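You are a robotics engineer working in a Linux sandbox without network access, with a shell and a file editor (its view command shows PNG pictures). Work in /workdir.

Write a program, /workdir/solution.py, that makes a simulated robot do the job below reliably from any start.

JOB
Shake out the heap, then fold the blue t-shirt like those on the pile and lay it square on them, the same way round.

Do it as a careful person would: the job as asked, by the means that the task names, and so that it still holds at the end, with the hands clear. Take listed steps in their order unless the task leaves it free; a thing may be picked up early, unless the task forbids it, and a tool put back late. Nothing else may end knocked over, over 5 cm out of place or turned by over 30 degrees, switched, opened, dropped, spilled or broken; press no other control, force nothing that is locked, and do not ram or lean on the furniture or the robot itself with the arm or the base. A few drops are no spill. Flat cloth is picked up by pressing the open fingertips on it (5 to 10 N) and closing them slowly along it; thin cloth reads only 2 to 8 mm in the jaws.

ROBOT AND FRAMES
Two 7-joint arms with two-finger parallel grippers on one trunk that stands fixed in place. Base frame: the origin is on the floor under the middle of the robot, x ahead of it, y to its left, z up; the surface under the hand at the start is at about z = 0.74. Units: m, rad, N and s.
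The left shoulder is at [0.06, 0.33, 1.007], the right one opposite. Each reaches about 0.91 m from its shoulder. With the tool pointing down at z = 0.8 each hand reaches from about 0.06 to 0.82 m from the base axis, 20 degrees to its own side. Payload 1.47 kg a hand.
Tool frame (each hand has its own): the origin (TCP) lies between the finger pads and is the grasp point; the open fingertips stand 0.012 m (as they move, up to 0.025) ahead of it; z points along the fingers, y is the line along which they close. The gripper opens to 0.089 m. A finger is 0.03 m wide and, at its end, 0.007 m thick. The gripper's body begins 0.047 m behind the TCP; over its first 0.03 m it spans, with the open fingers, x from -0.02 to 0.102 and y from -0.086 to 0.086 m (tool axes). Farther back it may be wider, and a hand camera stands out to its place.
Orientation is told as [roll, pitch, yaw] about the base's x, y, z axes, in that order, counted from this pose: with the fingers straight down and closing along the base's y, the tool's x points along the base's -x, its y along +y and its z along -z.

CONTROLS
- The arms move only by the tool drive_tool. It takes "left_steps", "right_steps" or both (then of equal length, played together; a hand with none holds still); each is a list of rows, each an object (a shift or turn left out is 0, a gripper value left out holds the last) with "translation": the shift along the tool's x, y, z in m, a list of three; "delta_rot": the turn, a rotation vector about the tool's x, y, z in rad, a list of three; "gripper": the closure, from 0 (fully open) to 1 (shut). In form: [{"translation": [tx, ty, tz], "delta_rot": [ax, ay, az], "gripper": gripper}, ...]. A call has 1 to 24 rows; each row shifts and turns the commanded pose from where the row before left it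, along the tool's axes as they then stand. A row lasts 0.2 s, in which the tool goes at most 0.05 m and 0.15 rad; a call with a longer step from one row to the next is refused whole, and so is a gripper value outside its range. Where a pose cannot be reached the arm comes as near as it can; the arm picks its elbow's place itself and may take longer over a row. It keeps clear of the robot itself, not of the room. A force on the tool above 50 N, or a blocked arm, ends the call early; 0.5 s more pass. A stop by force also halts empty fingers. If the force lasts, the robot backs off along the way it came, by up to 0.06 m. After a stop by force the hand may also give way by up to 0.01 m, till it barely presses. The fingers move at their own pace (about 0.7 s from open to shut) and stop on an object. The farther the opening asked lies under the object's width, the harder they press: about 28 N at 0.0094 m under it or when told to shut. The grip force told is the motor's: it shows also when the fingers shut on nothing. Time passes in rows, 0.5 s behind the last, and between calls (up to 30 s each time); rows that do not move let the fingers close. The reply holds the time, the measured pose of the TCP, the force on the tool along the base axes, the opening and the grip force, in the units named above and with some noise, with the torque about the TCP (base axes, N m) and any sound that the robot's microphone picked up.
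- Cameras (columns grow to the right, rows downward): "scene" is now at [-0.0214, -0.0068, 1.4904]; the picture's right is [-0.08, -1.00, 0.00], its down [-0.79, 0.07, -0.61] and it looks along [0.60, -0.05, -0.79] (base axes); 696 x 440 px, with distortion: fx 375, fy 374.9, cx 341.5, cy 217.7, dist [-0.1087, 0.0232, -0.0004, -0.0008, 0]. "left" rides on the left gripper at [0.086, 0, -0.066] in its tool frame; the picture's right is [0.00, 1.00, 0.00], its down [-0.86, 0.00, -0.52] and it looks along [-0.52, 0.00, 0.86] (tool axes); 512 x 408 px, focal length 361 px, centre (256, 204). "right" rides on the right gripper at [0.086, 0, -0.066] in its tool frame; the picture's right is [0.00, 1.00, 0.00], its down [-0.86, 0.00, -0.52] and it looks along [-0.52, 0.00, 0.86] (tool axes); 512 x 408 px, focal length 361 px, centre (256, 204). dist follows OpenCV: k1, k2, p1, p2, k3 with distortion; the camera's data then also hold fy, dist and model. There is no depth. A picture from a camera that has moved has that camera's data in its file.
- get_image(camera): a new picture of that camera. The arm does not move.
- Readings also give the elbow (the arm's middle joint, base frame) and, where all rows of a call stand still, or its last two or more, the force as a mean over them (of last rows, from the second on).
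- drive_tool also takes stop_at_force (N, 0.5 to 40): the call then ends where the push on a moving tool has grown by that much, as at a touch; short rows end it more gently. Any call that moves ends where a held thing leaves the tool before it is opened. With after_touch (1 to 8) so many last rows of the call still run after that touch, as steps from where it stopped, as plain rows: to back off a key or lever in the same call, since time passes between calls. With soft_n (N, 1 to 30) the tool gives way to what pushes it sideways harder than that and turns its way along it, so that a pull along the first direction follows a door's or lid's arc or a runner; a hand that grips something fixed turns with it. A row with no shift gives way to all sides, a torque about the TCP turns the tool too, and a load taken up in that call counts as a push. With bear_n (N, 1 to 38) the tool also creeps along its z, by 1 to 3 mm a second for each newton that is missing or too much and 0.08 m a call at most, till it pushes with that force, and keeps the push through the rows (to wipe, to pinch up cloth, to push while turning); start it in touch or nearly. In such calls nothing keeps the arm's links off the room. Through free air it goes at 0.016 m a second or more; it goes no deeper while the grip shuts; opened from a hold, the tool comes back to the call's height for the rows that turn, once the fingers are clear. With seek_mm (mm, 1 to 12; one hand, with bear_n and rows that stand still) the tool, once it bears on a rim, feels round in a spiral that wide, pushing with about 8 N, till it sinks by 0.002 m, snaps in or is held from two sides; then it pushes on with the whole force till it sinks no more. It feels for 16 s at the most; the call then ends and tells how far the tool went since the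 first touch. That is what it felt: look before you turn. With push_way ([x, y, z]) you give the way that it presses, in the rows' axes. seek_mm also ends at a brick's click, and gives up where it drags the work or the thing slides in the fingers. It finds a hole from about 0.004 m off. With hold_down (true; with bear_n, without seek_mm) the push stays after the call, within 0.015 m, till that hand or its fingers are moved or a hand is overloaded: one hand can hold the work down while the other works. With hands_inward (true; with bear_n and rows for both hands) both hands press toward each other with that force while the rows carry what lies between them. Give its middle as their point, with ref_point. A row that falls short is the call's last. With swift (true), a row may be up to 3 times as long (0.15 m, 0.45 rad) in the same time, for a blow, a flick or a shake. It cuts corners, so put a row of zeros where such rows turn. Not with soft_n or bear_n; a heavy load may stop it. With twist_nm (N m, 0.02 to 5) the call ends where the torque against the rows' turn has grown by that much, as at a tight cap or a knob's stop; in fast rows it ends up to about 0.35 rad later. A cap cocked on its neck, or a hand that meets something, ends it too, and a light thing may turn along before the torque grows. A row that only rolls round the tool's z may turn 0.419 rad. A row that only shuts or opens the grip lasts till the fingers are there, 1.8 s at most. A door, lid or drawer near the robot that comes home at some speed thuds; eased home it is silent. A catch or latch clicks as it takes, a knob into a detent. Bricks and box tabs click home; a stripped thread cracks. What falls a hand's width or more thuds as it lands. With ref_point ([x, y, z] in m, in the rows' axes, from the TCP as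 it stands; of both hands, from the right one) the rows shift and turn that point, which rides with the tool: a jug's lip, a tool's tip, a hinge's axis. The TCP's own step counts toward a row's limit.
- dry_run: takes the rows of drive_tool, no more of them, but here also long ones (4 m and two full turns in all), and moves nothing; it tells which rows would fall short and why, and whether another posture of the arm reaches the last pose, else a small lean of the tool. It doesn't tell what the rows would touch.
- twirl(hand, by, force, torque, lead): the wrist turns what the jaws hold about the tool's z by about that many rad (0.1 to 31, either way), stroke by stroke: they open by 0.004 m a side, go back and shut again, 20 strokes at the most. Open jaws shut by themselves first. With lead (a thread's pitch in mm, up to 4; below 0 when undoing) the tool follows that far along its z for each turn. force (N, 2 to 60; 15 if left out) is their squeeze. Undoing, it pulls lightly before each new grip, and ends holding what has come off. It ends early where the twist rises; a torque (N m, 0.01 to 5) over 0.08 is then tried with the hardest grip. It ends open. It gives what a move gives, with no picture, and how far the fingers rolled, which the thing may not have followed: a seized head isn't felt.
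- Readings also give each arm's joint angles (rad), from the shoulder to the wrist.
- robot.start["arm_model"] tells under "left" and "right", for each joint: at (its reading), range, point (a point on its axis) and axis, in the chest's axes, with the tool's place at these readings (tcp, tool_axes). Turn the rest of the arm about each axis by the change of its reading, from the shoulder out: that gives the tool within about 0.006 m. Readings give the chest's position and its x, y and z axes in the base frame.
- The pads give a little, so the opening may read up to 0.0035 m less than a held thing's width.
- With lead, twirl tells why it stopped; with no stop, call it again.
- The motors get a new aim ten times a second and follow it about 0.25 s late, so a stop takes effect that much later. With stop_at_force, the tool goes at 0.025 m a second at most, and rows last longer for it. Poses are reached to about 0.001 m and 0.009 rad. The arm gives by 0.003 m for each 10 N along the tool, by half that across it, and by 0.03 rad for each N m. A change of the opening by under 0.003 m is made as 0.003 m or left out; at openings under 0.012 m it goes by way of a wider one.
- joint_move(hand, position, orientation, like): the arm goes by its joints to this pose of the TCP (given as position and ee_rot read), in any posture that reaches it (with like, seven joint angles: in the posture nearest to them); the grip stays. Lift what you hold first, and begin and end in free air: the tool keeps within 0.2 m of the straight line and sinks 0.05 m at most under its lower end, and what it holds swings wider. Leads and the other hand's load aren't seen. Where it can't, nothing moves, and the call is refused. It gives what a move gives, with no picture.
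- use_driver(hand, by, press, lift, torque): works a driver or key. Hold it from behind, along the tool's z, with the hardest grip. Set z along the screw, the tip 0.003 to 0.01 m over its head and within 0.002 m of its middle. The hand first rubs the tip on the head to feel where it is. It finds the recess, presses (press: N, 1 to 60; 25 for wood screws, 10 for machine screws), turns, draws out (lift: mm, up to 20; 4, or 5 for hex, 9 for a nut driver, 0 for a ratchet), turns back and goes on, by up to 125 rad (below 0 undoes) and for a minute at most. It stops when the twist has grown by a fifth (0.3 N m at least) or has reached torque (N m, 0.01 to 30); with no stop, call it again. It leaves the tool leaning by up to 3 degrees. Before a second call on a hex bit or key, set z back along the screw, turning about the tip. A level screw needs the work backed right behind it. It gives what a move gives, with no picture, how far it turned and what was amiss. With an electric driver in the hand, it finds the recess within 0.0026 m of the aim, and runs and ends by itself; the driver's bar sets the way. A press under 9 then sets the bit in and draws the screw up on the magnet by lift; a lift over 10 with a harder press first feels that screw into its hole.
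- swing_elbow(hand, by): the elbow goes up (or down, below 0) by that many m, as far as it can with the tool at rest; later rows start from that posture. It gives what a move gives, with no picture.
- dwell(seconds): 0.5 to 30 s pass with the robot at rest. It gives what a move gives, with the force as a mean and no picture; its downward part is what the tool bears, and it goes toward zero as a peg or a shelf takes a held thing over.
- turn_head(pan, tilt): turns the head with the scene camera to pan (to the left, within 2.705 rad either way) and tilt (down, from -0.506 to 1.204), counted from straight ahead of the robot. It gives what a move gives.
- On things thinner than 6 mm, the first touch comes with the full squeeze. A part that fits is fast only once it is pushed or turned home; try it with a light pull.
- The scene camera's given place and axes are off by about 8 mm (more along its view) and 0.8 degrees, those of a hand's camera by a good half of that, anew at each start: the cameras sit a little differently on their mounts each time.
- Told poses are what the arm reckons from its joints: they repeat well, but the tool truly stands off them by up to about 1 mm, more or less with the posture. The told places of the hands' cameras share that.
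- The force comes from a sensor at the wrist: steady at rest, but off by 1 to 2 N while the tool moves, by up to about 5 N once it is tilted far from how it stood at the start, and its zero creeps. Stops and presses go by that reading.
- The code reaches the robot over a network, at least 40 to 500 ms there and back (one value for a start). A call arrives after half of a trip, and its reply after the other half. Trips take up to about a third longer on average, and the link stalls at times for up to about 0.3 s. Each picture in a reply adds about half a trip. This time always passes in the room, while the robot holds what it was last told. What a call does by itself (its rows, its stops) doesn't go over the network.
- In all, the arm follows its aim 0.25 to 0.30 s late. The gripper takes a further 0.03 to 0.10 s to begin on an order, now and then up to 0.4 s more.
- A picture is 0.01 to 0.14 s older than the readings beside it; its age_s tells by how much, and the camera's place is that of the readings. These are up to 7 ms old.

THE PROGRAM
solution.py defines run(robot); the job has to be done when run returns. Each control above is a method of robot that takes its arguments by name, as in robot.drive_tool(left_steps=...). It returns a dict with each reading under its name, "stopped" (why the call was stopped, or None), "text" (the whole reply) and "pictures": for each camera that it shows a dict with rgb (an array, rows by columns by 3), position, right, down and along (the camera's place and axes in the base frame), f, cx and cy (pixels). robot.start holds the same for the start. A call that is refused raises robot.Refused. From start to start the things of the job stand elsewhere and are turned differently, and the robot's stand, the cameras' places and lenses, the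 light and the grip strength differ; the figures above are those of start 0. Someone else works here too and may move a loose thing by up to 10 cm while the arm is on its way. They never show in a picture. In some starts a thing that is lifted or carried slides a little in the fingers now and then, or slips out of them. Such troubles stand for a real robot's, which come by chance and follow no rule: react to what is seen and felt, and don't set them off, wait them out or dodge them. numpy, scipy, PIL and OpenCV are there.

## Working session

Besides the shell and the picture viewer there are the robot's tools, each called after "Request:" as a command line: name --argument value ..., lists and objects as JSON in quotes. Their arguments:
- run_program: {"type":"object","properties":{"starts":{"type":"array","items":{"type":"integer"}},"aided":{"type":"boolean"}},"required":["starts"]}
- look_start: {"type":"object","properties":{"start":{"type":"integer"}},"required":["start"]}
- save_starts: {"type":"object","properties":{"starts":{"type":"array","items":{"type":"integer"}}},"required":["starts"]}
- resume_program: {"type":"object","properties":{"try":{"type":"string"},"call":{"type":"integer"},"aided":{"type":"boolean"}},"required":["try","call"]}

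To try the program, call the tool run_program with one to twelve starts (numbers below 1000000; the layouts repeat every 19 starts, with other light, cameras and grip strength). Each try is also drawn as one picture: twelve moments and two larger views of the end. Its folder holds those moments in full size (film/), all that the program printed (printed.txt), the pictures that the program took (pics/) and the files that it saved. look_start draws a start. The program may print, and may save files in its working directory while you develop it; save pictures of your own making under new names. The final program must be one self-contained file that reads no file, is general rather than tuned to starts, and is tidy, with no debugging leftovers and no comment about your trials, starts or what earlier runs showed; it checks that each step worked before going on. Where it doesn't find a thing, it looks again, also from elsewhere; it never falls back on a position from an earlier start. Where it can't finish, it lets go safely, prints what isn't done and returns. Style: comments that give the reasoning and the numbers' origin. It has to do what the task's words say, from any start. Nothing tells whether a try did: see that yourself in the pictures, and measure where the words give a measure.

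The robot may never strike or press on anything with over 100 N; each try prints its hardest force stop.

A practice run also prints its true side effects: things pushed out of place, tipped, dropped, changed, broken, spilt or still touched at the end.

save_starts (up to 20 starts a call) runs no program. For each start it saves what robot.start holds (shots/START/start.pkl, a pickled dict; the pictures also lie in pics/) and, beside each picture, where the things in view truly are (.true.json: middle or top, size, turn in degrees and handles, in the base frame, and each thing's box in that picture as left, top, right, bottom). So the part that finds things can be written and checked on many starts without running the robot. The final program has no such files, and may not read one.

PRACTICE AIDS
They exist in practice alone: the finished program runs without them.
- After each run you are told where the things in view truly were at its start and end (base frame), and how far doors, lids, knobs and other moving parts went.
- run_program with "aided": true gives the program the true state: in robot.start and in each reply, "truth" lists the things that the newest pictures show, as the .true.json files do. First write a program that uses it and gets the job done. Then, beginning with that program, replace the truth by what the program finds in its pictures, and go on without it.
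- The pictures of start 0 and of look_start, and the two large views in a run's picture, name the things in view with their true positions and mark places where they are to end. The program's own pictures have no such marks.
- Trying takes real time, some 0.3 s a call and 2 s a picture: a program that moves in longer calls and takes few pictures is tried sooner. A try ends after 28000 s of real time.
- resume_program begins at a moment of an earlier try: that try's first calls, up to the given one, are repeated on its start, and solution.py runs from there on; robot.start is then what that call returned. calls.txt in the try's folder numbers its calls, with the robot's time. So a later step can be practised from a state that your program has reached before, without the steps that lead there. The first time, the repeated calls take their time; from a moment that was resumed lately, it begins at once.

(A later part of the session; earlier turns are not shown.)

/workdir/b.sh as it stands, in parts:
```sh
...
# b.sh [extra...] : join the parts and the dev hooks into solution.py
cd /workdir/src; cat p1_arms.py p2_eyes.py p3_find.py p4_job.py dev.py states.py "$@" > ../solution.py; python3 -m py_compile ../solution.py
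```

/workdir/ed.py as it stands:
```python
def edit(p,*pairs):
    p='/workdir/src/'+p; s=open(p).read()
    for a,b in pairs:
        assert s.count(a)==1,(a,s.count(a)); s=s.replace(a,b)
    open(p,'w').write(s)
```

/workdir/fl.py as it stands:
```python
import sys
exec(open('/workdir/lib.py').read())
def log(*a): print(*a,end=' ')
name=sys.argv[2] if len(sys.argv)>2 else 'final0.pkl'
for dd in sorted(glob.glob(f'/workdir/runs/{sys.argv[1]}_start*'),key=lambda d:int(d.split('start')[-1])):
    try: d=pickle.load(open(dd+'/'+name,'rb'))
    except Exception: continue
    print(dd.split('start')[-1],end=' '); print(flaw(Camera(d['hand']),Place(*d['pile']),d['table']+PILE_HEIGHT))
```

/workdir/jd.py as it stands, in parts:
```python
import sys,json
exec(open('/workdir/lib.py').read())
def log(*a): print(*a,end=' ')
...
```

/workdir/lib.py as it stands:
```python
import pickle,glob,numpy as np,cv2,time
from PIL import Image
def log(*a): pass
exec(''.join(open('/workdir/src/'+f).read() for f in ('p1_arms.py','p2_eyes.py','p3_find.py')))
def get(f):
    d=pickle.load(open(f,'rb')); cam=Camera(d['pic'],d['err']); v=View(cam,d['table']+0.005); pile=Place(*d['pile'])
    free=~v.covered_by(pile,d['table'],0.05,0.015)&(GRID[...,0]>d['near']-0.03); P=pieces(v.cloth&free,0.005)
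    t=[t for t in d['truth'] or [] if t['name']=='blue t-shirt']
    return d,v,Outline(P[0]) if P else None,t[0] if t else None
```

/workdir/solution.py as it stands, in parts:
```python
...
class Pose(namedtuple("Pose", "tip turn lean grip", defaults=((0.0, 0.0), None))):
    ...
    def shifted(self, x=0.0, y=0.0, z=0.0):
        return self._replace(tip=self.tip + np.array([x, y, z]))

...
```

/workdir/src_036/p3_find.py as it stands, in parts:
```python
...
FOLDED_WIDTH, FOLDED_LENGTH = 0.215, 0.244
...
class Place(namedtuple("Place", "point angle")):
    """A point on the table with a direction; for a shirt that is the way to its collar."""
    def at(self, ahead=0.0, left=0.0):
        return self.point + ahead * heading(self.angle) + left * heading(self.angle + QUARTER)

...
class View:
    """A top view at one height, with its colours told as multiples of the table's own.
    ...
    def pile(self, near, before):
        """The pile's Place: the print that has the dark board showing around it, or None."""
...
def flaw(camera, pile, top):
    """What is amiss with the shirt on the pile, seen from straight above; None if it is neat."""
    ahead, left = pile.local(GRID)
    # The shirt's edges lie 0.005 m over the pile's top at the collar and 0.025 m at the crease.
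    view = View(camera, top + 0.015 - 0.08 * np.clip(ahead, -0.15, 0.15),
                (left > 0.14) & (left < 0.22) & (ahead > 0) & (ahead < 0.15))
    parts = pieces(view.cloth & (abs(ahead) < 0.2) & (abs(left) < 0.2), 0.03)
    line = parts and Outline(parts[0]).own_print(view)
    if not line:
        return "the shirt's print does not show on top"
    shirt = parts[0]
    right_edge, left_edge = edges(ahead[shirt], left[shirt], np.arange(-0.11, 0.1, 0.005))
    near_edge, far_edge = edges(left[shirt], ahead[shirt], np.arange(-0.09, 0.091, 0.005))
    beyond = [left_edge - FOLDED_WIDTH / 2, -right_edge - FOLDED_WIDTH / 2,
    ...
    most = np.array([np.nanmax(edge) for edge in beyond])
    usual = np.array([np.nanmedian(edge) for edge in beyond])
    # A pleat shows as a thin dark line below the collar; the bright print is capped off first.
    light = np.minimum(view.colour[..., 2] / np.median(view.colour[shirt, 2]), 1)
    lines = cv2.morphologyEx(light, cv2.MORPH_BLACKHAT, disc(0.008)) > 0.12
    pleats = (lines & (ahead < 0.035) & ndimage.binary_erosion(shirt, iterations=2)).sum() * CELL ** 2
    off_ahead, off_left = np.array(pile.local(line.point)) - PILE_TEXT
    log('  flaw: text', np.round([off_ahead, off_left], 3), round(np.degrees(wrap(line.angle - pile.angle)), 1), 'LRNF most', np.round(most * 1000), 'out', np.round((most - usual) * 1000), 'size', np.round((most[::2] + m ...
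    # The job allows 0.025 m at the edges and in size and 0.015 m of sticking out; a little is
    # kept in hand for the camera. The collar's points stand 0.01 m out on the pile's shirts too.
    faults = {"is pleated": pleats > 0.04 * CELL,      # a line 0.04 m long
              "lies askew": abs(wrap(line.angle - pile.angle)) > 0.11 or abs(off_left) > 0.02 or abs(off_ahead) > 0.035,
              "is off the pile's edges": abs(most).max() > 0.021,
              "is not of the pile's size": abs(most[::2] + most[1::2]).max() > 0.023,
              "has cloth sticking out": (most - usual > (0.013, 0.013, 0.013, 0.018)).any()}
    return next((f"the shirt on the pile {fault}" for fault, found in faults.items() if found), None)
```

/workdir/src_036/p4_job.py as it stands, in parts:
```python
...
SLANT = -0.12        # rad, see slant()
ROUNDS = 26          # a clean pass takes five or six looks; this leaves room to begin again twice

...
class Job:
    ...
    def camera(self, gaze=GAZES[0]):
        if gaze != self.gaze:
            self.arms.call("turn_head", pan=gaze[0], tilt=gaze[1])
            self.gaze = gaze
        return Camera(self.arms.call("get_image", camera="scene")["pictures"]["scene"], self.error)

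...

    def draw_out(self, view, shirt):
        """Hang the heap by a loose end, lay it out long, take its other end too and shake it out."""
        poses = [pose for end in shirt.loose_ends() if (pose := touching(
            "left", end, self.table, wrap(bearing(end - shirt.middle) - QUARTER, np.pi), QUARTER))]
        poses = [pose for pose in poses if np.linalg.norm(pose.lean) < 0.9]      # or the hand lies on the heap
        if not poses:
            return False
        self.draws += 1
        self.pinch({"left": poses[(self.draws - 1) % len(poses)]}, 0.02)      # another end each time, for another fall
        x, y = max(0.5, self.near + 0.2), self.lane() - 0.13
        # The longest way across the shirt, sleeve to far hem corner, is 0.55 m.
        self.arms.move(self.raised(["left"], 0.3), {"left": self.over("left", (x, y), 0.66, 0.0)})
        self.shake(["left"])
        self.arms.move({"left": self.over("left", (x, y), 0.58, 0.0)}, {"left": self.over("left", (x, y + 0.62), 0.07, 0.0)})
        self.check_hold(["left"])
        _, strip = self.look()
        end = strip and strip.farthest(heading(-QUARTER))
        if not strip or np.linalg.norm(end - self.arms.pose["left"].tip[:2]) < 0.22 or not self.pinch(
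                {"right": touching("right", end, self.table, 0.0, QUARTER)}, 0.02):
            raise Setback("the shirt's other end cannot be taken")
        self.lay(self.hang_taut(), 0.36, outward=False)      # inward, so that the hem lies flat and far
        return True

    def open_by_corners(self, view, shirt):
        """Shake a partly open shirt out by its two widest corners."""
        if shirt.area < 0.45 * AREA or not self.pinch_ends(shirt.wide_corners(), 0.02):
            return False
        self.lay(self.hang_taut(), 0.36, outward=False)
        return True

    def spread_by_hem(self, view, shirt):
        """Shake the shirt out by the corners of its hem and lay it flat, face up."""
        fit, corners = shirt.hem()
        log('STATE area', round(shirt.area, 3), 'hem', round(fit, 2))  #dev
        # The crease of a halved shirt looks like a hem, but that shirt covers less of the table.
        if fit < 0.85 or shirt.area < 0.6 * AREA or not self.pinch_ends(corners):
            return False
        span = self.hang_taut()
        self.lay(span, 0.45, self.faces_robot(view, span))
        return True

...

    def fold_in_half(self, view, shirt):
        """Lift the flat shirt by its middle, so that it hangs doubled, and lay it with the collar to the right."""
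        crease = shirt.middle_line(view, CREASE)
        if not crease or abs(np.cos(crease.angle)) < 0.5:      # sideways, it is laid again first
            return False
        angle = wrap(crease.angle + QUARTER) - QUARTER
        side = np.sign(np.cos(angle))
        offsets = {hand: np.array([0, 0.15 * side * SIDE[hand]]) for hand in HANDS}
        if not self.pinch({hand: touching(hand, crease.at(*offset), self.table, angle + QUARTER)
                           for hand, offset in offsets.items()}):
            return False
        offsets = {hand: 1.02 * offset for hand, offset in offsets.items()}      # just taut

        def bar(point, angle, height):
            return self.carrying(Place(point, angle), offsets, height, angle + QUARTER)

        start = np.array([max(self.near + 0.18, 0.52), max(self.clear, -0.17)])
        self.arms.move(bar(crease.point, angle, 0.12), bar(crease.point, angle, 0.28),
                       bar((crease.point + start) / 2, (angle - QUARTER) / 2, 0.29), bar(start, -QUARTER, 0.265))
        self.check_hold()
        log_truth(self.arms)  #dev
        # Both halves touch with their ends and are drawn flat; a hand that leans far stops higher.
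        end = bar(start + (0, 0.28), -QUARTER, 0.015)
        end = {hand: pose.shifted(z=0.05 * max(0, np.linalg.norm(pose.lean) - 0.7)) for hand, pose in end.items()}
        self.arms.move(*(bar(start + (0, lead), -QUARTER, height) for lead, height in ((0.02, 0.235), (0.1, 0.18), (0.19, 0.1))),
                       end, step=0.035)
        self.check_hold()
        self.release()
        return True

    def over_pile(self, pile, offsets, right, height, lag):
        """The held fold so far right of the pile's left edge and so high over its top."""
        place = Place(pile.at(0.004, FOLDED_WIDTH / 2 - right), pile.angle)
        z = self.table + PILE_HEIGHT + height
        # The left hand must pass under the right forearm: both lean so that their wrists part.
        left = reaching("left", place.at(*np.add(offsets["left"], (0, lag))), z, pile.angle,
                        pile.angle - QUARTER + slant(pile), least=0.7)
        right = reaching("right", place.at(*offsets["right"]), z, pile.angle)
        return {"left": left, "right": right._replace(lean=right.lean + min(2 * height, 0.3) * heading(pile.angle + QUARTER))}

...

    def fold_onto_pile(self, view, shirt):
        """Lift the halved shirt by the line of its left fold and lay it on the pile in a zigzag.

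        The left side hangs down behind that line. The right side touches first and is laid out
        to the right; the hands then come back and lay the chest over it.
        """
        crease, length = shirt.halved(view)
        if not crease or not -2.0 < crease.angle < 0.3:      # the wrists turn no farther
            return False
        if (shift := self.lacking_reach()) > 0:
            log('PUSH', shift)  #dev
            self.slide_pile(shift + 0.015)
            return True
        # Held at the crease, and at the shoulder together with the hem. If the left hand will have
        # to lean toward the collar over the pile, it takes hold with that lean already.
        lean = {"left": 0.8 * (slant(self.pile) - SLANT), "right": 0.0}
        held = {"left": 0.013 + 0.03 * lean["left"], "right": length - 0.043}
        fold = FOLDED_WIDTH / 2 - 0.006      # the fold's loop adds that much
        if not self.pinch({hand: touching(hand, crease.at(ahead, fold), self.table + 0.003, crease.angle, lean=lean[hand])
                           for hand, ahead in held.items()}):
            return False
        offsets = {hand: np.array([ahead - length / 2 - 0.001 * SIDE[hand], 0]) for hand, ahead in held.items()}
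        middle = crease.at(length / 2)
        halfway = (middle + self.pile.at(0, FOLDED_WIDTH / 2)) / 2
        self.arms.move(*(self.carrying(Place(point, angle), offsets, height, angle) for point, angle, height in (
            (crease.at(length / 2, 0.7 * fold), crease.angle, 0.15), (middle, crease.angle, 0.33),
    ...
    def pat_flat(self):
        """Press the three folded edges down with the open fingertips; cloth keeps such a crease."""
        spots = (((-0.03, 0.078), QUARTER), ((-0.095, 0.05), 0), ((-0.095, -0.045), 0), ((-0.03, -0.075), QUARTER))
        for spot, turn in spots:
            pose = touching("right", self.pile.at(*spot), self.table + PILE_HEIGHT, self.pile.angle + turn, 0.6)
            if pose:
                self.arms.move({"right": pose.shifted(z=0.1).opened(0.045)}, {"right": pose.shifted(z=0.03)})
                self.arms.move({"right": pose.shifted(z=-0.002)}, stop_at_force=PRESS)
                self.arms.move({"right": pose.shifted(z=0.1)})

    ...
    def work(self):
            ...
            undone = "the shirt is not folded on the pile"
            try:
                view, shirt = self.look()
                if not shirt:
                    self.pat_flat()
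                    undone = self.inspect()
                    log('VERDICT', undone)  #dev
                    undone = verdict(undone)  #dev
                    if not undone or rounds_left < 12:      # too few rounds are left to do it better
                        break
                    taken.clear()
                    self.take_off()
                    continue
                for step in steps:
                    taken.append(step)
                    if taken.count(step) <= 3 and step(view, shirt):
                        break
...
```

```bash
cd /workdir; cat > /tmp/e2.py <<'E'
import sys; sys.path.insert(0,'/workdir')
from ed import edit
edit('p3_find.py',
('''    # The shirt's edges lie 0.005 m over the pile's top at the collar and 0.025 m at the crease.
    view = View(camera, top + 0.015 - 0.08 * np.clip(ahead, -0.15, 0.15),
''','''    # The shirt's edges lie 0.015 m over the pile's top, and 0.025 m at the thick crease.
    view = View(camera, top + 0.015 + 0.08 * np.clip(-ahead, 0, 0.15),
'''),
('''    # The job allows 0.025 m at the edges and in size and 0.015 m of sticking out; a little is
    # kept in hand for the camera. The collar's points stand 0.01 m out on the pile's shirts too.
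''','''    # The job allows 0.025 m at the edges and in size, and 0.015 m of sticking out. The collar's
    # own points stand 0.01 m out from the shoulders, so that edge is allowed 0.005 m more.
'''),
('abs(most).max() > 0.021','abs(most).max() > 0.025'),
('.max() > 0.023,','.max() > 0.025,'),
('(0.013, 0.013, 0.013, 0.018)','(0.015, 0.015, 0.015, 0.02)'),
('abs(off_left) > 0.02 or','abs(off_left) > 0.025 or'))
edit('p4_job.py',
('''        place = Place(pile.at(0.004, FOLDED_WIDTH / 2 - right), pile.angle)
''','''        # The lag shears the layers by some 0.023 rad, so the way over the pile slants against that.
        place = Place(pile.at(0.001 + 0.023 * right, FOLDED_WIDTH / 2 - right), pile.angle)
'''),
("fold = FOLDED_WIDTH / 2 - 0.006      # the fold's loop adds that much","fold = FOLDED_WIDTH / 2 - 0.011      # the pinched ridge and the fold's loop add that much"),
('''{"right": pose.shifted(z=0.03)})
''','''{"right": pose.shifted(z=0.045)})
'''),
("ROUNDS = 26          # a clean pass takes five or six looks; this leaves room to begin again twice",
 "ROUNDS = 36          # a clean pass takes five or six looks; this leaves room to begin again a few times"))
E
python3 /tmp/e2.py; python3 jd.py 036 | cut -c1-200; cat > src/v.py <<'E'
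FORCE=range(1000); MAXTRY=2; ROUNDS=18
E
sed -i 's/if not undone or rounds_left < 12:/if not undone or rounds_left < SPARE:/' src/p4_job.py; grep -n "SPARE" src/p4_job.py; sed -i 's/^ROUNDS = 36 .*/ROUNDS, SPARE = 36, 12       # looks in all and kept for a new try; a clean pass takes five or six/' src/p4_job.py; echo 'SPARE=5' >> src/v.py; ./b.sh v.py; tail -3 solution.py
```

```text
209 127 [ 0.556 -0.37 ] -112.5   flaw: text [0.01 0.  ] -3.9 LRNF most [ 2. 10.  6. 13.] out [ 2.  3.  9. 13.] size [13. 19.] pleats 0 None
211 132 [ 0.549 -0.326] -89.8   flaw: text [ 0.011 -0.01 ] -2.0 LRNF most [ 4. -4.  7.  7.] out [ 4.  3. 10. 10.] size [ 0. 14.] pleats 0 None
214 132 [ 0.429 -0.395] -97.5   flaw: text [ 0.017 -0.003] -3.5 LRNF most [  9.  -5. -10.  13.] out [ 3.  2.  3. 11.] size [5. 3.] pleats 0 None
215 130 [ 0.451 -0.384] -94.2   flaw: text [ 0.012 -0.006] 0.1 LRNF most [ 6. -3. -3.  8.] out [ 3.  3.  3. 11.] size [2. 5.] pleats 0 None
216 138 [ 0.539 -0.32 ] -85.2   flaw: text [ 0.008 -0.008] -2.6 LRNF most [ 1. -8.  2.  5.] out [ 3.  3.  5. 10.] size [-7.  8.] pleats 0 None
217 123 [ 0.449 -0.356] -90.2   flaw: text [ 0.017 -0.003] -1.2 LRNF most [  2.  -9. -13.  12.] out [ 3.  3.  1. 10.] size [-7. -1.] pleats 0 None
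218 127 [ 0.441 -0.372] -83.1   flaw: text [ 0.012 -0.004] -4.0 LRNF most [ 1. -2.  9. 14.] out [ 4.  2. 12. 14.] size [-1. 23.] pleats 0 None
218 236 [ 0.44  -0.369] -82.8   flaw: text [ 0.011 -0.012] -1.7 LRNF most [-8.  3.  8.  9.] out [ 3.  2. 13. 11.] size [-5. 17.] pleats 0 None
220 130 [ 0.437 -0.34 ] -70.2   flaw: text [ 0.015 -0.006] -3.2 LRNF most [ 3.  2. -1. 23.] out [ 3.  2.  7. 17.] size [ 6. 22.] pleats 0 None
220 331 [ 0.434 -0.341] -70.5   flaw: text [ 0.01  -0.012] -4.3 LRNF most [-4.  5. 30. 10.] out [ 2.  3. 24. 12.] size [ 0. 41.] pleats 0 the shirt on the pile is off the pile's edges
221 123 [ 0.517 -0.295] -70.9   flaw: text [ 0.015 -0.011] -0.7 LRNF most [ 0. -2. -6.  9.] out [ 3.  1.  3. 12.] size [-2.  3.] pleats 0 None
223 125 [ 0.468 -0.216] -100.4   flaw: text [ 0.014 -0.   ] -2.9 LRNF most [  7. -10.  -5.   9.] out [ 3.  5.  4. 11.] size [-2.  4.] pleats 0 None
225 119 [ 0.381 -0.332] -90.3   flaw: text [ 0.01  -0.014] -2.0 LRNF most [-5. -2.  4.  4.] out [ 2.  2.  7. 10.] size [-8.  8.] pleats 0 None
226 129 [ 0.58 -0.19] -75.5   flaw: text [ 0.025 -0.009] -1.9 LRNF most [ 4. -4. 10.  8.] out [4. 2. 9. 9.] size [-0. 17.] pleats 0 None
482:                    if not undone or rounds_left < SPARE:      # too few rounds are left to do it better
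STATES={'360.1/341.5/108': ([-0.00378, 0.00419, 0.00727, -0.00943, 0.00862, -0.01088], 0.7402, 0.375, [0.5574, -0.3701], -0.4109, 0), '360.1/341.5/151': ([-0.00378, 0.00419, 0.00727, -0.00943, 0.00862, -0.01088], 0.7402, 0.375, [0.5572, -0.3704], -0.4097, 0), '360.1/341.5/184': ([-0.00378, 0.00419, 0.00727, -0.00943, 0.00862, -0.01088], 0.7402, 0.375, [0.5573, -0.3701], -0.412, 0), '375.2/341.5/101': ([-0.00163, 0.00378, 0.02611, 0.01112, 0.01641, 0.00933], 0.7398, 0.275, [0.4505, -0.3475], -0.2104, 0), '375.2/341.5/136': ([-0.00163, 0.00378, 0.02611, 0.01112, 0.01641, 0.00933], 0.7398, 0.275, [0.4505, -0.3474], -0.21, 0), '375.2/341.5/166': ([-0.00163, 0.00378, 0.02611, 0.01112, 0.01641, 0.00933], 0.7398, 0.275, [0.4505, -0.3476], -0.2105, 0), '359.6/341.5/155': ([0.00758, -0.0004, 0.00472, -0.00185, 0.00081, 0.01165], 0.7407, 0.375, [0.551, -0.3617], -0.0141, 0), '359.6/341.5/185': ([0.00758, -0.0004, 0.00472, -0.00185, 0.00081, 0.01165], 0.7407, 0.375, [0.551, -0.3614], -0.0152, 0), '359.6/341.5/201': ([0.00758, -0.0004, 0.00472, -0.00185, 0.00081, 0.01165], 0.7407, 0.375, [0.5503, -0.3373], -0.0083, 0.025), '355.9/341.5/96': ([0.0014, -0.00118, 0.00845, 0.00135, -0.0019, 0.00799], 0.7399, 0.225, [0.4307, -0.3353], -0.1311, 0), '355.9/341.5/133': ([0.0014, -0.00118, 0.00845, 0.00135, -0.0019, 0.00799], 0.7399, 0.225, [0.4307, -0.3356], -0.1315, 0), '355.9/341.5/158': ([0.0014, -0.00118, 0.00845, 0.00135, -0.0019, 0.00799], 0.7399, 0.225, [0.4307, -0.3355], -0.1309, 0), '325.8/341.5/156': ([-0.00603, 0.00517, 0.0127, -0.00279, 0.00807, -0.00171], 0.7398, 0.275, [0.4381, -0.5665], -0.0883, 0), '325.8/341.5/187': ([-0.00603, 0.00517, 0.0127, -0.00279, 0.00807, -0.00171], 0.7398, 0.275, [0.4381, -0.5667], -0.0882, 0), '325.8/341.5/204': ([-0.00603, 0.00517, 0.0127, -0.00279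, 0.00807, -0.00171], 0.7398, 0.275, [0.4536, -0.3816], -0.0837, 0.185), '316.8/341.5/142': ([-0.00217, 2e-05, -0.0038, -0.00895, 0.0114, 0.01321], 0.7404, 0.375, [0.5433, -0.3555], 0.0703, 0), '316.8/341.5/171': ([-0.00217, 2e-05, -0.0038, -0.00895, 0.0114, 0.01321], 0.7404, 0.375, [0.5434, -0.3557], 0.0725, 0), '316.8/341.5/186': ([-0.00217, 2e-05, -0.0038, -0.00895, 0.0114, 0.01321], 0.7404, 0.375, [0.5395, -0.3159], 0.0863, 0.035), '410.8/341.5/145': ([-0.01303, -0.00022, -0.00215, 0.00155, -0.00561, 0.00732], 0.74, 0.275, [0.47, -0.439], 0.3158, 0), '410.8/341.5/175': ([-0.01303, -0.00022, -0.00215, 0.00155, -0.00561, 0.00732], 0.74, 0.275, [0.47, -0.4389], 0.3153, 0), '410.8/341.5/191': ([-0.01303, -0.00022, -0.00215, 0.00155, -0.00561, 0.00732], 0.74, 0.275, [0.4348, -0.3316], 0.3205, 0.115), '318.3/341.5/109': ([-0.00179, 0.00545, -0.01287, -0.00571, -0.00842, -0.00688], 0.7401, 0.325, [0.5159, -0.2926], 0.3293, 0), '318.3/341.5/151': ([-0.00179, 0.00545, -0.01287, -0.00571, -0.00842, -0.00688], 0.7401, 0.325, [0.5159, -0.2927], 0.3295, 0), '318.3/341.5/184': ([-0.00179, 0.00545, -0.01287, -0.00571, -0.00842, -0.00688], 0.7401, 0.325, [0.516, -0.2927], 0.3295, 0), '322.7/341.5/99': ([0.0055, -0.00341, 0.00503, 0.00175, 0.00088, -0.00115], 0.7404, 0.275, [0.4689, -0.2182], -0.1839, 0), '322.7/341.5/136': ([0.0055, -0.00341, 0.00503, 0.00175, 0.00088, -0.00115], 0.7404, 0.275, [0.4688, -0.2182], -0.1869, 0), '322.7/341.5/164': ([0.0055, -0.00341, 0.00503, 0.00175, 0.00088, -0.00115], 0.7404, 0.275, [0.4688, -0.2179], -0.1819, 0), '395.0/341.5/140': ([0.00108, 0.00794, 0.0026, 0.01029, 0.00022, -0.00862], 0.7407, 0.275, [0.4757, -0.3761], 0.3939, 0), '395.0/341.5/168': ([0.00108, 0.00794, 0.0026, 0.01029, 0.00022, -0.00862], 0.7407, 0.275, [0.4755, -0.3759], 0.3947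, 0), '395.0/341.5/182': ([0.00108, 0.00794, 0.0026, 0.01029, 0.00022, -0.00862], 0.7407, 0.275, [0.4503, -0.3152], 0.4095, 0.065), '388.7/341.5/114': ([-0.00429, 0.00011, 0.0199, 0.0091, 0.00908, -0.0067], 0.7403, 0.225, [0.3825, -0.3336], -0.0115, 0), '388.7/341.5/157': ([-0.00429, 0.00011, 0.0199, 0.0091, 0.00908, -0.0067], 0.7403, 0.225, [0.3826, -0.3338], -0.0116, 0), '388.7/341.5/190': ([-0.00429, 0.00011, 0.0199, 0.0091, 0.00908, -0.0067], 0.7403, 0.225, [0.3826, -0.3338], -0.0113, 0), '305.7/341.5/106': ([-0.00133, 0.00168, 0.00263, 0.00691, 0.00376, 0.006], 0.74, 0.375, [0.5803, -0.1875], 0.247, 0), '305.7/341.5/148': ([-0.00133, 0.00168, 0.00263, 0.00691, 0.00376, 0.006], 0.74, 0.375, [0.5804, -0.188], 0.2473, 0), '305.7/341.5/178': ([-0.00133, 0.00168, 0.00263, 0.00691, 0.00376, 0.006], 0.74, 0.375, [0.5803, -0.1877], 0.248, 0)}
FORCE=range(1000); MAXTRY=2; ROUNDS=18
SPARE=5
```

Request:
run_program --starts '[228,229,231,232,234,237,238,239,241,243,245,246]' --aided true

```text
start 228: the program ran to its end; ended at 484 s after 219 calls; force stops 0; side effects: none; picture: runs/037_start228/film.png
truly, at the start (base frame, m): blue t-shirt middle [0.54, -0.008, 0.775], its own corners (two of the hem, then the upper outer ends) [[0.538, -0.073, 0.741], [0.515, -0.007, 0.741], [0.593, 0.086, 0.741], [0.585, -0.001, 0.741]], the middle of its top edge [0.567, -0.002, 0.816], 17% lying open; folded blue t-shirt middle [0.559, -0.37, 0.78], turned -113.0 degrees
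truly, at the end (base frame, m): blue t-shirt middle [0.546, -0.37, 0.802], its own corners (two of the hem, then the upper outer ends) [[0.666, -0.385, 0.792], [0.632, -0.422, 0.794], [0.58, -0.342, 0.791], [0.566, -0.418, 0.806]], the middle of its top edge [0.662, -0.416, 0.803], 28% lying open; folded blue t-shirt middle [0.56, -0.37, 0.78], turned -113.0 degrees; folded blue t-shirt middle [0.57, -0.367, 0.759], turned -115.0 degrees; shirt board middle [0.565, -0.37, 0.744], turned -114.0 degrees
Done: the shirt lies folded on the pile.

start 229: the program ran to its end; ended at 633 s after 233 calls; force stops 0; side effects: none; picture: runs/037_start229/film.png
truly, at the start (base frame, m): blue t-shirt middle [0.546, 0.014, 0.775], its own corners (two of the hem, then the upper outer ends) [[0.593, -0.032, 0.741], [0.529, -0.004, 0.741], [0.512, 0.116, 0.741], [0.572, 0.051, 0.741]], the middle of its top edge [0.56, 0.037, 0.816], 17% lying open; folded blue t-shirt middle [0.45, -0.347, 0.78], turned -102.0 degrees; folded blue t-shirt middle [0.46, -0.35, 0.759], turned -104.0 degrees; shirt board middle [0.456, -0.346, 0.744], turned -103.0 degrees
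truly, at the end (base frame, m): blue t-shirt middle [0.436, -0.347, 0.801], its own corners (two of the hem, then the upper outer ends) [[0.554, -0.345, 0.792], [0.528, -0.391, 0.792], [0.459, -0.305, 0.791], [0.458, -0.385, 0.799]], the middle of its top edge [0.559, -0.377, 0.792], 29% lying open; folded blue t-shirt middle [0.451, -0.347, 0.78], turned -102.0 degrees; folded blue t-shirt middle [0.46, -0.35, 0.759], turned -104.0 degrees; shirt board middle [0.456, -0.346, 0.744], turned -103.0 degrees
Done: the shirt lies folded on the pile.

start 231: the program ran to its end; ended at 557 s after 246 calls; force stops 0; side effects: none; picture: runs/037_start231/film.png
truly, at the start (base frame, m): blue t-shirt middle [0.608, 0.019, 0.775], its own corners (two of the hem, then the upper outer ends) [[0.624, -0.045, 0.741], [0.584, 0.013, 0.741], [0.633, 0.124, 0.741], [0.65, 0.037, 0.741]], the middle of its top edge [0.632, 0.031, 0.816], 17% lying open; folded blue t-shirt middle [0.548, -0.29, 0.78], turned -99.0 degrees; folded blue t-shirt middle [0.558, -0.294, 0.759], turned -102.0 degrees; shirt board middle [0.554, -0.288, 0.744], turned -101.0 degrees
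truly, at the end (base frame, m): blue t-shirt middle [0.537, -0.292, 0.801], its own corners (two of the hem, then the upper outer ends) [[0.655, -0.269, 0.792], [0.64, -0.325, 0.792], [0.579, -0.249, 0.792], [0.553, -0.337, 0.8]], the middle of its top edge [0.662, -0.307, 0.799], 28% lying open; folded blue t-shirt middle [0.548, -0.29, 0.78], turned -99.0 degrees
Done: the shirt lies folded on the pile.

start 232: the program ran to its end; ended at 491 s after 212 calls; force stops 0; side effects: none; picture: runs/037_start232/film.png
truly, at the start (base frame, m): blue t-shirt middle [0.413, -0.01, 0.775], its own corners (two of the hem, then the upper outer ends) [[0.43, -0.073, 0.741], [0.39, -0.016, 0.741], [0.437, 0.096, 0.741], [0.455, 0.009, 0.741]], the middle of its top edge [0.437, 0.003, 0.816], 17% lying open; folded blue t-shirt middle [0.431, -0.336, 0.78], turned -97.0 degrees; folded blue t-shirt middle [0.44, -0.339, 0.759], turned -99.0 degrees; shirt board middle [0.436, -0.334, 0.744], turned -98.0 degrees
truly, at the end (base frame, m): blue t-shirt middle [0.423, -0.331, 0.802], its own corners (two of the hem, then the upper outer ends) [[0.555, -0.319, 0.792], [0.527, -0.377, 0.792], [0.434, -0.274, 0.791], [0.468, -0.353, 0.801]], the middle of its top edge [0.537, -0.36, 0.799], 28% lying open; folded blue t-shirt middle [0.431, -0.336, 0.78], turned -97.0 degrees; folded blue t-shirt middle [0.44, -0.339, 0.759], turned -99.0 degrees; shirt board middle [0.437, -0.334, 0.744], turned -98.0 degrees
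Done: the shirt lies folded on the pile.

start 234: the program ran to its end; ended at 623 s after 256 calls; force stops 0; side effects: none; picture: runs/037_start234/film.png
truly, at the start (base frame, m): blue t-shirt middle [0.549, -0.273, 0.775], its own corners (two of the hem, then the upper outer ends) [[0.574, -0.333, 0.741], [0.526, -0.283, 0.741], [0.558, -0.166, 0.741], [0.587, -0.249, 0.741]], the middle of its top edge [0.571, -0.257, 0.816], 17% lying open; folded blue t-shirt middle [0.437, -0.57, 0.78], turned -94.0 degrees; folded blue t-shirt middle [0.447, -0.57, 0.759], turned -97.0 degrees; shirt board middle [0.443, -0.567, 0.744], turned -95.0 degrees
truly, at the end (base frame, m): blue t-shirt middle [0.429, -0.567, 0.801], its own corners (two of the hem, then the upper outer ends) [[0.557, -0.531, 0.792], [0.534, -0.597, 0.792], [0.442, -0.533, 0.791], [0.456, -0.596, 0.799]], the middle of its top edge [0.553, -0.576, 0.798], 29% lying open; folded blue t-shirt middle [0.441, -0.568, 0.78], turned -93.0 degrees; folded blue t-shirt middle [0.449, -0.568, 0.759], turned -96.0 degrees; shirt board middle [0.446, -0.566, 0.744], turned -94.0 degrees
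Done: the shirt lies folded on the pile.

start 237: the program ran to its end; ended at 481 s after 199 calls; force stops 0; side effects: none; picture: runs/037_start237/film.png
truly, at the start (base frame, m): blue t-shirt middle [0.487, -0.068, 0.775], its own corners (two of the hem, then the upper outer ends) [[0.483, -0.134, 0.741], [0.462, -0.067, 0.741], [0.541, 0.025, 0.741], [0.532, -0.063, 0.741]], the middle of its top edge [0.514, -0.063, 0.816], 17% lying open; folded blue t-shirt middle [0.443, -0.368, 0.78], turned -82.0 degrees; folded blue t-shirt middle [0.455, -0.357, 0.759], turned -85.0 degrees; shirt board middle [0.448, -0.364, 0.744], turned -84.0 degrees
truly, at the end (base frame, m): blue t-shirt middle [0.424, -0.369, 0.801], its own corners (two of the hem, then the upper outer ends) [[0.543, -0.303, 0.792], [0.528, -0.385, 0.792], [0.419, -0.331, 0.792], [0.465, -0.364, 0.795]], the middle of its top edge [0.548, -0.369, 0.797], 30% lying open; folded blue t-shirt middle [0.443, -0.368, 0.78], turned -82.0 degrees; folded blue t-shirt middle [0.455, -0.357, 0.759], turned -85.0 degrees; shirt board middle [0.448, -0.364, 0.744], turned -84.0 degrees
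Done: the shirt lies folded on the pile.

start 238: the program ran to its end; ended at 538 s after 218 calls; force stops 0; side effects: none; picture: runs/037_start238/film.png
truly, at the start (base frame, m): blue t-shirt middle [0.553, -0.047, 0.775], its own corners (two of the hem, then the upper outer ends) [[0.559, -0.112, 0.741], [0.528, -0.05, 0.741], [0.593, 0.053, 0.741], [0.597, -0.035, 0.741]], the middle of its top edge [0.579, -0.038, 0.816], 17% lying open; folded blue t-shirt middle [0.503, -0.324, 0.78], turned -91.0 degrees; folded blue t-shirt middle [0.512, -0.321, 0.759], turned -93.0 degrees; shirt board middle [0.509, -0.321, 0.744], turned -92.0 degrees
truly, at the end (base frame, m): blue t-shirt middle [0.503, -0.332, 0.801], its own corners (two of the hem, then the upper outer ends) [[0.62, -0.289, 0.792], [0.618, -0.357, 0.792], [0.523, -0.294, 0.791], [0.521, -0.366, 0.8]], the middle of its top edge [0.625, -0.322, 0.798], 28% lying open; folded blue t-shirt middle [0.512, -0.33, 0.78], turned -91.0 degrees; folded blue t-shirt middle [0.52, -0.328, 0.759], turned -93.0 degrees; shirt board middle [0.518, -0.328, 0.744], turned -92.0 degrees
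Done: the shirt lies folded on the pile.

start 239: the program ran to its end; ended at 898 s after 363 calls; force stops 0; side effects: none; picture: runs/037_start239/film.png
truly, at the start (base frame, m): blue t-shirt middle [0.535, -0.099, 0.775], its own corners (two of the hem, then the upper outer ends) [[0.557, -0.16, 0.741], [0.512, -0.107, 0.741], [0.55, 0.008, 0.741], [0.575, -0.077, 0.741]], the middle of its top edge [0.558, -0.084, 0.816], 17% lying open; folded blue t-shirt middle [0.469, -0.439, 0.78], turned -72.0 degrees; folded blue t-shirt middle [0.478, -0.426, 0.759], turned -74.0 degrees; shirt board middle [0.474, -0.435, 0.744], turned -73.0 degrees
truly, at the end (base frame, m): blue t-shirt middle [0.422, 0.075, 0.753], its own corners (two of the hem, then the upper outer ends) [[0.404, -0.147, 0.752], [0.606, -0.074, 0.742], [0.446, -0.001, 0.758], [0.522, 0.186, 0.746]], the middle of its top edge [0.406, 0.261, 0.764], 40% lying open; folded blue t-shirt middle [0.471, -0.438, 0.78], turned -70.0 degrees; folded blue t-shirt middle [0.48, -0.426, 0.759], turned -73.0 degrees; shirt board middle [0.475, -0.433, 0.744], turned -71.0 degrees
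Not done: the shirt is not folded on the pile.

start 241: the program ran to its end; ended at 592 s after 242 calls; force stops 0; side effects: none; picture: runs/037_start241/film.png
truly, at the start (base frame, m): blue t-shirt middle [0.586, -0.083, 0.775], its own corners (two of the hem, then the upper outer ends) [[0.614, -0.142, 0.741], [0.564, -0.094, 0.741], [0.59, 0.024, 0.741], [0.623, -0.057, 0.741]], the middle of its top edge [0.607, -0.066, 0.816], 17% lying open; folded blue t-shirt middle [0.493, -0.367, 0.78], turned -95.0 degrees; folded blue t-shirt middle [0.502, -0.368, 0.759], turned -97.0 degrees; shirt board middle [0.499, -0.364, 0.744], turned -96.0 degrees
truly, at the end (base frame, m): blue t-shirt middle [0.472, -0.362, 0.802], its own corners (two of the hem, then the upper outer ends) [[0.616, -0.329, 0.792], [0.585, -0.396, 0.792], [0.471, -0.317, 0.791], [0.501, -0.362, 0.794]], the middle of its top edge [0.584, -0.38, 0.807], 29% lying open; folded blue t-shirt middle [0.493, -0.367, 0.78], turned -95.0 degrees; folded blue t-shirt middle [0.502, -0.368, 0.759], turned -97.0 degrees; shirt board middle [0.499, -0.364, 0.744], turned -96.0 degrees
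Done: the shirt lies folded on the pile.

start 243: the program ran to its end; ended at 593 s after 251 calls; force stops 0; side effects: none; picture: runs/037_start243/film.png
truly, at the start (base frame, m): blue t-shirt middle [0.572, -0.01, 0.775], its own corners (two of the hem, then the upper outer ends) [[0.598, -0.069, 0.741], [0.549, -0.02, 0.741], [0.577, 0.098, 0.741], [0.609, 0.016, 0.741]], the middle of its top edge [0.593, 0.007, 0.816], 17% lying open; folded blue t-shirt middle [0.474, -0.378, 0.78], turned -67.0 degrees; folded blue t-shirt middle [0.482, -0.368, 0.759], turned -70.0 degrees; shirt board middle [0.478, -0.373, 0.744], turned -68.0 degrees
truly, at the end (base frame, m): blue t-shirt middle [0.468, -0.381, 0.802], its own corners (two of the hem, then the upper outer ends) [[0.555, -0.29, 0.792], [0.565, -0.349, 0.792], [0.468, -0.34, 0.791], [0.501, -0.389, 0.805]], the middle of its top edge [0.577, -0.321, 0.795], 28% lying open; folded blue t-shirt middle [0.476, -0.377, 0.78], turned -65.0 degrees; folded blue t-shirt middle [0.484, -0.369, 0.759], turned -67.0 degrees; shirt board middle [0.48, -0.372, 0.744], turned -66.0 degrees
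Done: the shirt lies folded on the pile.

start 245: the program ran to its end; ended at 625 s after 259 calls; force stops 0; side effects: none; picture: runs/037_start245/film.png
truly, at the start (base frame, m): blue t-shirt middle [0.639, 0.185, 0.775], its own corners (two of the hem, then the upper outer ends) [[0.653, 0.121, 0.741], [0.615, 0.179, 0.741], [0.666, 0.289, 0.741], [0.681, 0.202, 0.741]], the middle of its top edge [0.663, 0.197, 0.816], 17% lying open; folded blue t-shirt middle [0.579, -0.185, 0.78], turned -75.0 degrees; folded blue t-shirt middle [0.59, -0.172, 0.759], turned -78.0 degrees; shirt board middle [0.584, -0.181, 0.744], turned -77.0 degrees
truly, at the end (base frame, m): blue t-shirt middle [0.564, -0.194, 0.801], its own corners (two of the hem, then the upper outer ends) [[0.668, -0.115, 0.792], [0.659, -0.181, 0.792], [0.567, -0.156, 0.791], [0.605, -0.191, 0.802]], the middle of its top edge [0.687, -0.173, 0.793], 30% lying open
Done: the shirt lies folded on the pile.

start 246: the program ran to its end; ended at 455 s after 198 calls; force stops 0; side effects: none; picture: runs/037_start246/film.png
truly, at the start (base frame, m): blue t-shirt middle [0.522, -0.042, 0.775], its own corners (two of the hem, then the upper outer ends) [[0.52, -0.107, 0.741], [0.497, -0.042, 0.741], [0.575, 0.052, 0.741], [0.567, -0.036, 0.741]], the middle of its top edge [0.549, -0.037, 0.816], 17% lying open; folded blue t-shirt middle [0.517, -0.34, 0.78], turned -95.0 degrees; folded blue t-shirt middle [0.526, -0.341, 0.759], turned -97.0 degrees; shirt board middle [0.522, -0.338, 0.744], turned -96.0 degrees
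truly, at the end (base frame, m): blue t-shirt middle [0.506, -0.339, 0.802], its own corners (two of the hem, then the upper outer ends) [[0.634, -0.298, 0.792], [0.61, -0.373, 0.792], [0.505, -0.293, 0.791], [0.538, -0.347, 0.81]], the middle of its top edge [0.627, -0.365, 0.801], 27% lying open; folded blue t-shirt middle [0.517, -0.34, 0.78], turned -95.0 degrees; folded blue t-shirt middle [0.526, -0.341, 0.759], turned -97.0 degrees; shirt board middle [0.522, -0.338, 0.744], turned -96.0 degrees
Done: the shirt lies folded on the pile.
```

```bash
cd /workdir; for d in runs/037_start*; do echo "== ${d: -3} $(grep -E '^(STEP|SETBACK|VERDICT|PUSH)' $d/log.txt | cut -c1-70 | tr '\n' ';' | sed 's/STEP //g; s/draw_out/D/g; s/spread_by_hem/S/g; s/fold_in_half/H/g; s/fold_onto_pile/P/g; s/open_by_corners/O/g')"; done; python3 sk.py 037; python3 fl.py 037 final1.pkl; python3 fin.py 037
```

```text
== 228 D;S;H;P;VERDICT None;D;O;S;H;P;VERDICT None;
== 229 D;S;H;P;VERDICT None;D;O;O;S;H;P;VERDICT None;
== 231 D;S;H;P;VERDICT None;D;D;O;S;H;P;VERDICT None;
== 232 D;S;H;P;VERDICT None;D;O;S;H;P;VERDICT None;
== 234 D;S;H;PUSH 0.17;P;P;VERDICT None;D;D;O;S;H;P;VERDICT None;
== 237 D;S;H;P;VERDICT None;D;S;H;P;VERDICT None;
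== 238 D;S;H;P;VERDICT None;D;O;S;H;P;VERDICT None;
== 239 D;S;H;PUSH 0.09;P;P;VERDICT None;D;O;O;O;D;O;O;O;D;O;D;O;
== 241 D;S;H;P;VERDICT None;D;D;S;S;H;P;VERDICT None;
== 243 D;S;H;PUSH 0.04;P;P;VERDICT None;D;D;O;S;H;P;VERDICT None;
== 245 D;S;H;P;VERDICT None;SETBACK the shirt's other end cannot be taken;D;O;O;S;H;P;VERDICT None;
== 246 D;S;H;P;VERDICT None;D;S;H;P;VERDICT None;
228  -22.7   -2.8   -1.1   -0.9   -2.2   -2.0   18.0   -1.0   -9.1   -4.1  -10.3   -5.0    2.9   11.0    6.0   -6.6
229  -11.5   -0.0   -3.2   -0.4    1.8   -2.9   15.6   -8.3  -12.8   -5.1   -5.8    3.1    0.4   10.4   13.5  -11.2
231   -9.4   -2.5   -1.3   -1.3    1.3   -5.4   17.8    1.7    2.6   -1.8   -8.4   -4.2    7.3   15.5   11.3    6.6
232   -7.4    1.8    3.1   -0.4    2.1   -2.8   20.0   -8.0   -6.5   -3.1  -12.6   -7.5    3.0   12.1    4.6   -2.5
234   -4.2   -2.1   -5.5   -3.2   -1.9   -0.6    4.3    1.3   -4.5   -9.2    0.8   12.4  -13.8   -4.5    7.9   -9.1
237    7.1    0.1    1.6    3.6    0.5   -6.3   16.8    0.4    0.2   -4.7  -11.5   -5.6    6.6   15.7   10.1    1.7
238   -0.6   -0.3    0.8   -1.3    1.9   -2.2   19.4    5.6    1.2   -6.9  -13.3  -10.2   -0.2    8.9   -1.2   -1.8
239   18.9    2.5    1.3   -0.6    1.0    0.1    9.8   -4.0   -1.7    0.2   -3.0    3.0   -0.4    9.7   12.7    4.8
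241   -4.6    0.7    0.6    0.0    1.6    2.1   11.7   -1.0   -4.5    1.7   -7.2   -5.3   -2.3    9.5    4.3    6.0
243   24.1   -1.8   -3.0   -0.7    0.1   -3.3   12.4   -2.8   -2.0   -9.6   -6.0   -0.7   -3.5    5.5    4.8   -5.4
245   14.6   -4.1   -4.3   -2.8    0.8   -1.0   10.1   -2.4   -0.7   -5.0   -0.0    5.4   -9.2    1.4    6.9   -0.6
246   -4.9    0.7   -0.7   -1.6    0.4   -3.2   16.6    5.5    2.9  -10.3   -7.8   -4.3    3.5   11.9    7.6   -2.4
    pile   text   near    far   left  right  t_ahd  t_lft      L      R   Nmed   Nmax   Fmed   Fmax    len    wid
avg   -0.0   -0.7   -1.0   -0.8    0.6   -2.3   14.4   -1.1   -2.9   -4.8   -7.1   -1.6   -0.5    8.9    7.4   -1.7
sd    13.1    1.9    2.5    1.6    1.3    2.2    4.5    4.2    4.6    3.6    4.4    6.1    5.9    5.5    4.0    5.5
228   flaw: text [ 0.014 -0.004] -2.3 LRNF most [-10.   4.  -4.   8.] out [2. 4. 5. 9.] size [-7.  4.] pleats 0 None
229   flaw: text [ 0.016 -0.006] -1.8 LRNF most [-5.  4.  2.  7.] out [2. 2. 8. 8.] size [-1.  9.] pleats 0 None
231   flaw: text [ 0.015 -0.006] -0.1 LRNF most [ 2. -1.  1. 14.] out [ 2.  2.  6. 11.] size [ 1. 15.] pleats 0 None
232   flaw: text [ 0.012 -0.007] 0.1 LRNF most [ 6. -6. -5.  3.] out [6. 3. 3. 6.] size [ 0. -2.] pleats 0 None
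234   flaw: text [0.004 0.001] -0.9 LRNF most [ 2. -3.  3. -5.] out [4. 2. 3. 9.] size [-1. -2.] pleats 0 None
237   flaw: text [-0.001 -0.006] -2.7 LRNF most [ 8.  5. 14. -4.] out [ 4.  3. 10.  9.] size [13. 10.] pleats 0 None
238   flaw: text [0.012 0.   ] 0.6 LRNF most [ 2. -5. -4.  7.] out [2. 2. 3. 9.] size [-3.  3.] pleats 0 None
241   flaw: text [-0.012 -0.004] -1.1 LRNF most [-3.  2. 10. -1.] out [3. 2. 4. 7.] size [-1.  9.] pleats 0 None
243   flaw: text [ 0.01  -0.001] 0.7 LRNF most [ 6. -3. -0.  4.] out [ 4.  3.  3. 12.] size [3. 3.] pleats 0 None
245   flaw: text [ 0.003 -0.001] -4.6 LRNF most [ 5.  2. 12. -2.] out [ 3.  3.  9. 12.] size [ 7. 10.] pleats 0 None
246   flaw: text [0.004 0.006] -2.6 LRNF most [ 10. -11.   5.   4.] out [7. 3. 8. 8.] size [-1.  9.] pleats 0 None
```

View /workdir/pics/s.png

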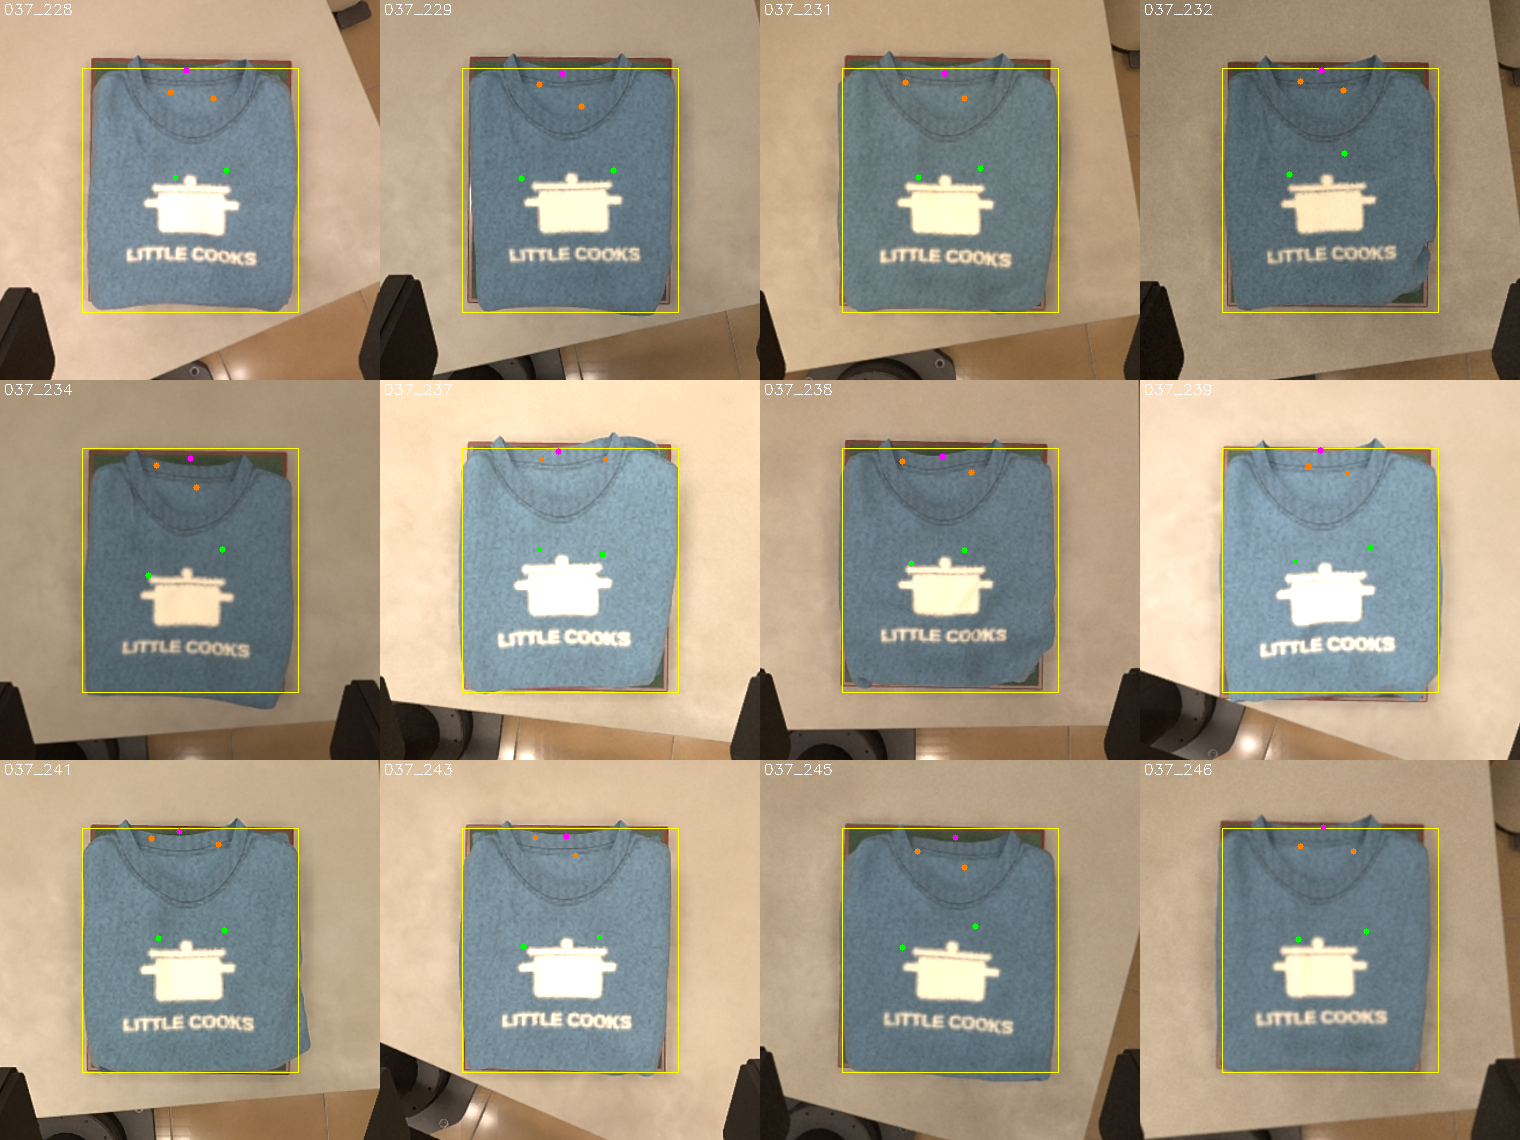

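```bash
cd /workdir; python3 - <<'E'
from PIL import Image
i=Image.open('runs/037_start239/steps.png'); n=i.width//430; print(n)
ks=list(range(6,n))
W=Image.new('RGB',(5*340,3*285))
for j,k in enumerate(ks[:15]): W.paste(i.crop((430*k,0,430*k+430,360)).resize((340,285),Image.LANCZOS),((j%5)*340,(j//5)*285))
W.save('pics/s.png')
E
grep -E "^STATE|taut" runs/037_start239/log.txt | tr '\n' ';'; grep -n "  pile" runs/037_start238/log.txt
```

```text
22
STATE area 0.033 hem 0.61;  taut 0.451 -> 0.486;STATE area 0.125 hem 1.0;  taut 0.297 -> 0.299;STATE area 0.036 hem 0.6;  taut 0.376 -> 0.418;STATE area 0.085 hem 0.85;  taut 0.378 -> 0.393;STATE area 0.089 hem 0.93;  taut 0.36 -> 0.369;STATE area 0.087 hem 0.83;  taut 0.307 -> 0.347;STATE area 0.095 hem 0.88;  taut 0.373 -> 0.412;STATE area 0.106 hem 1.0;  taut 0.394 -> 0.409;STATE area 0.106 hem 1.0;  taut 0.399 -> 0.409;STATE area 0.107 hem 1.0;  taut 0.345 -> 0.381;STATE area 0.096 hem 0.8;  taut 0.465 -> 0.54;STATE area 0.093 hem 0.82;  taut 0.426 -> 0.445;STATE area 0.076 hem 0.82;  taut 0.454 -> 0.487;STATE area 0.093 hem 0.78;  taut 0.412 -> 0.423;98:  pile [ 0.503 -0.327] -0.014
252:  pile [ 0.512 -0.334] -0.015
```

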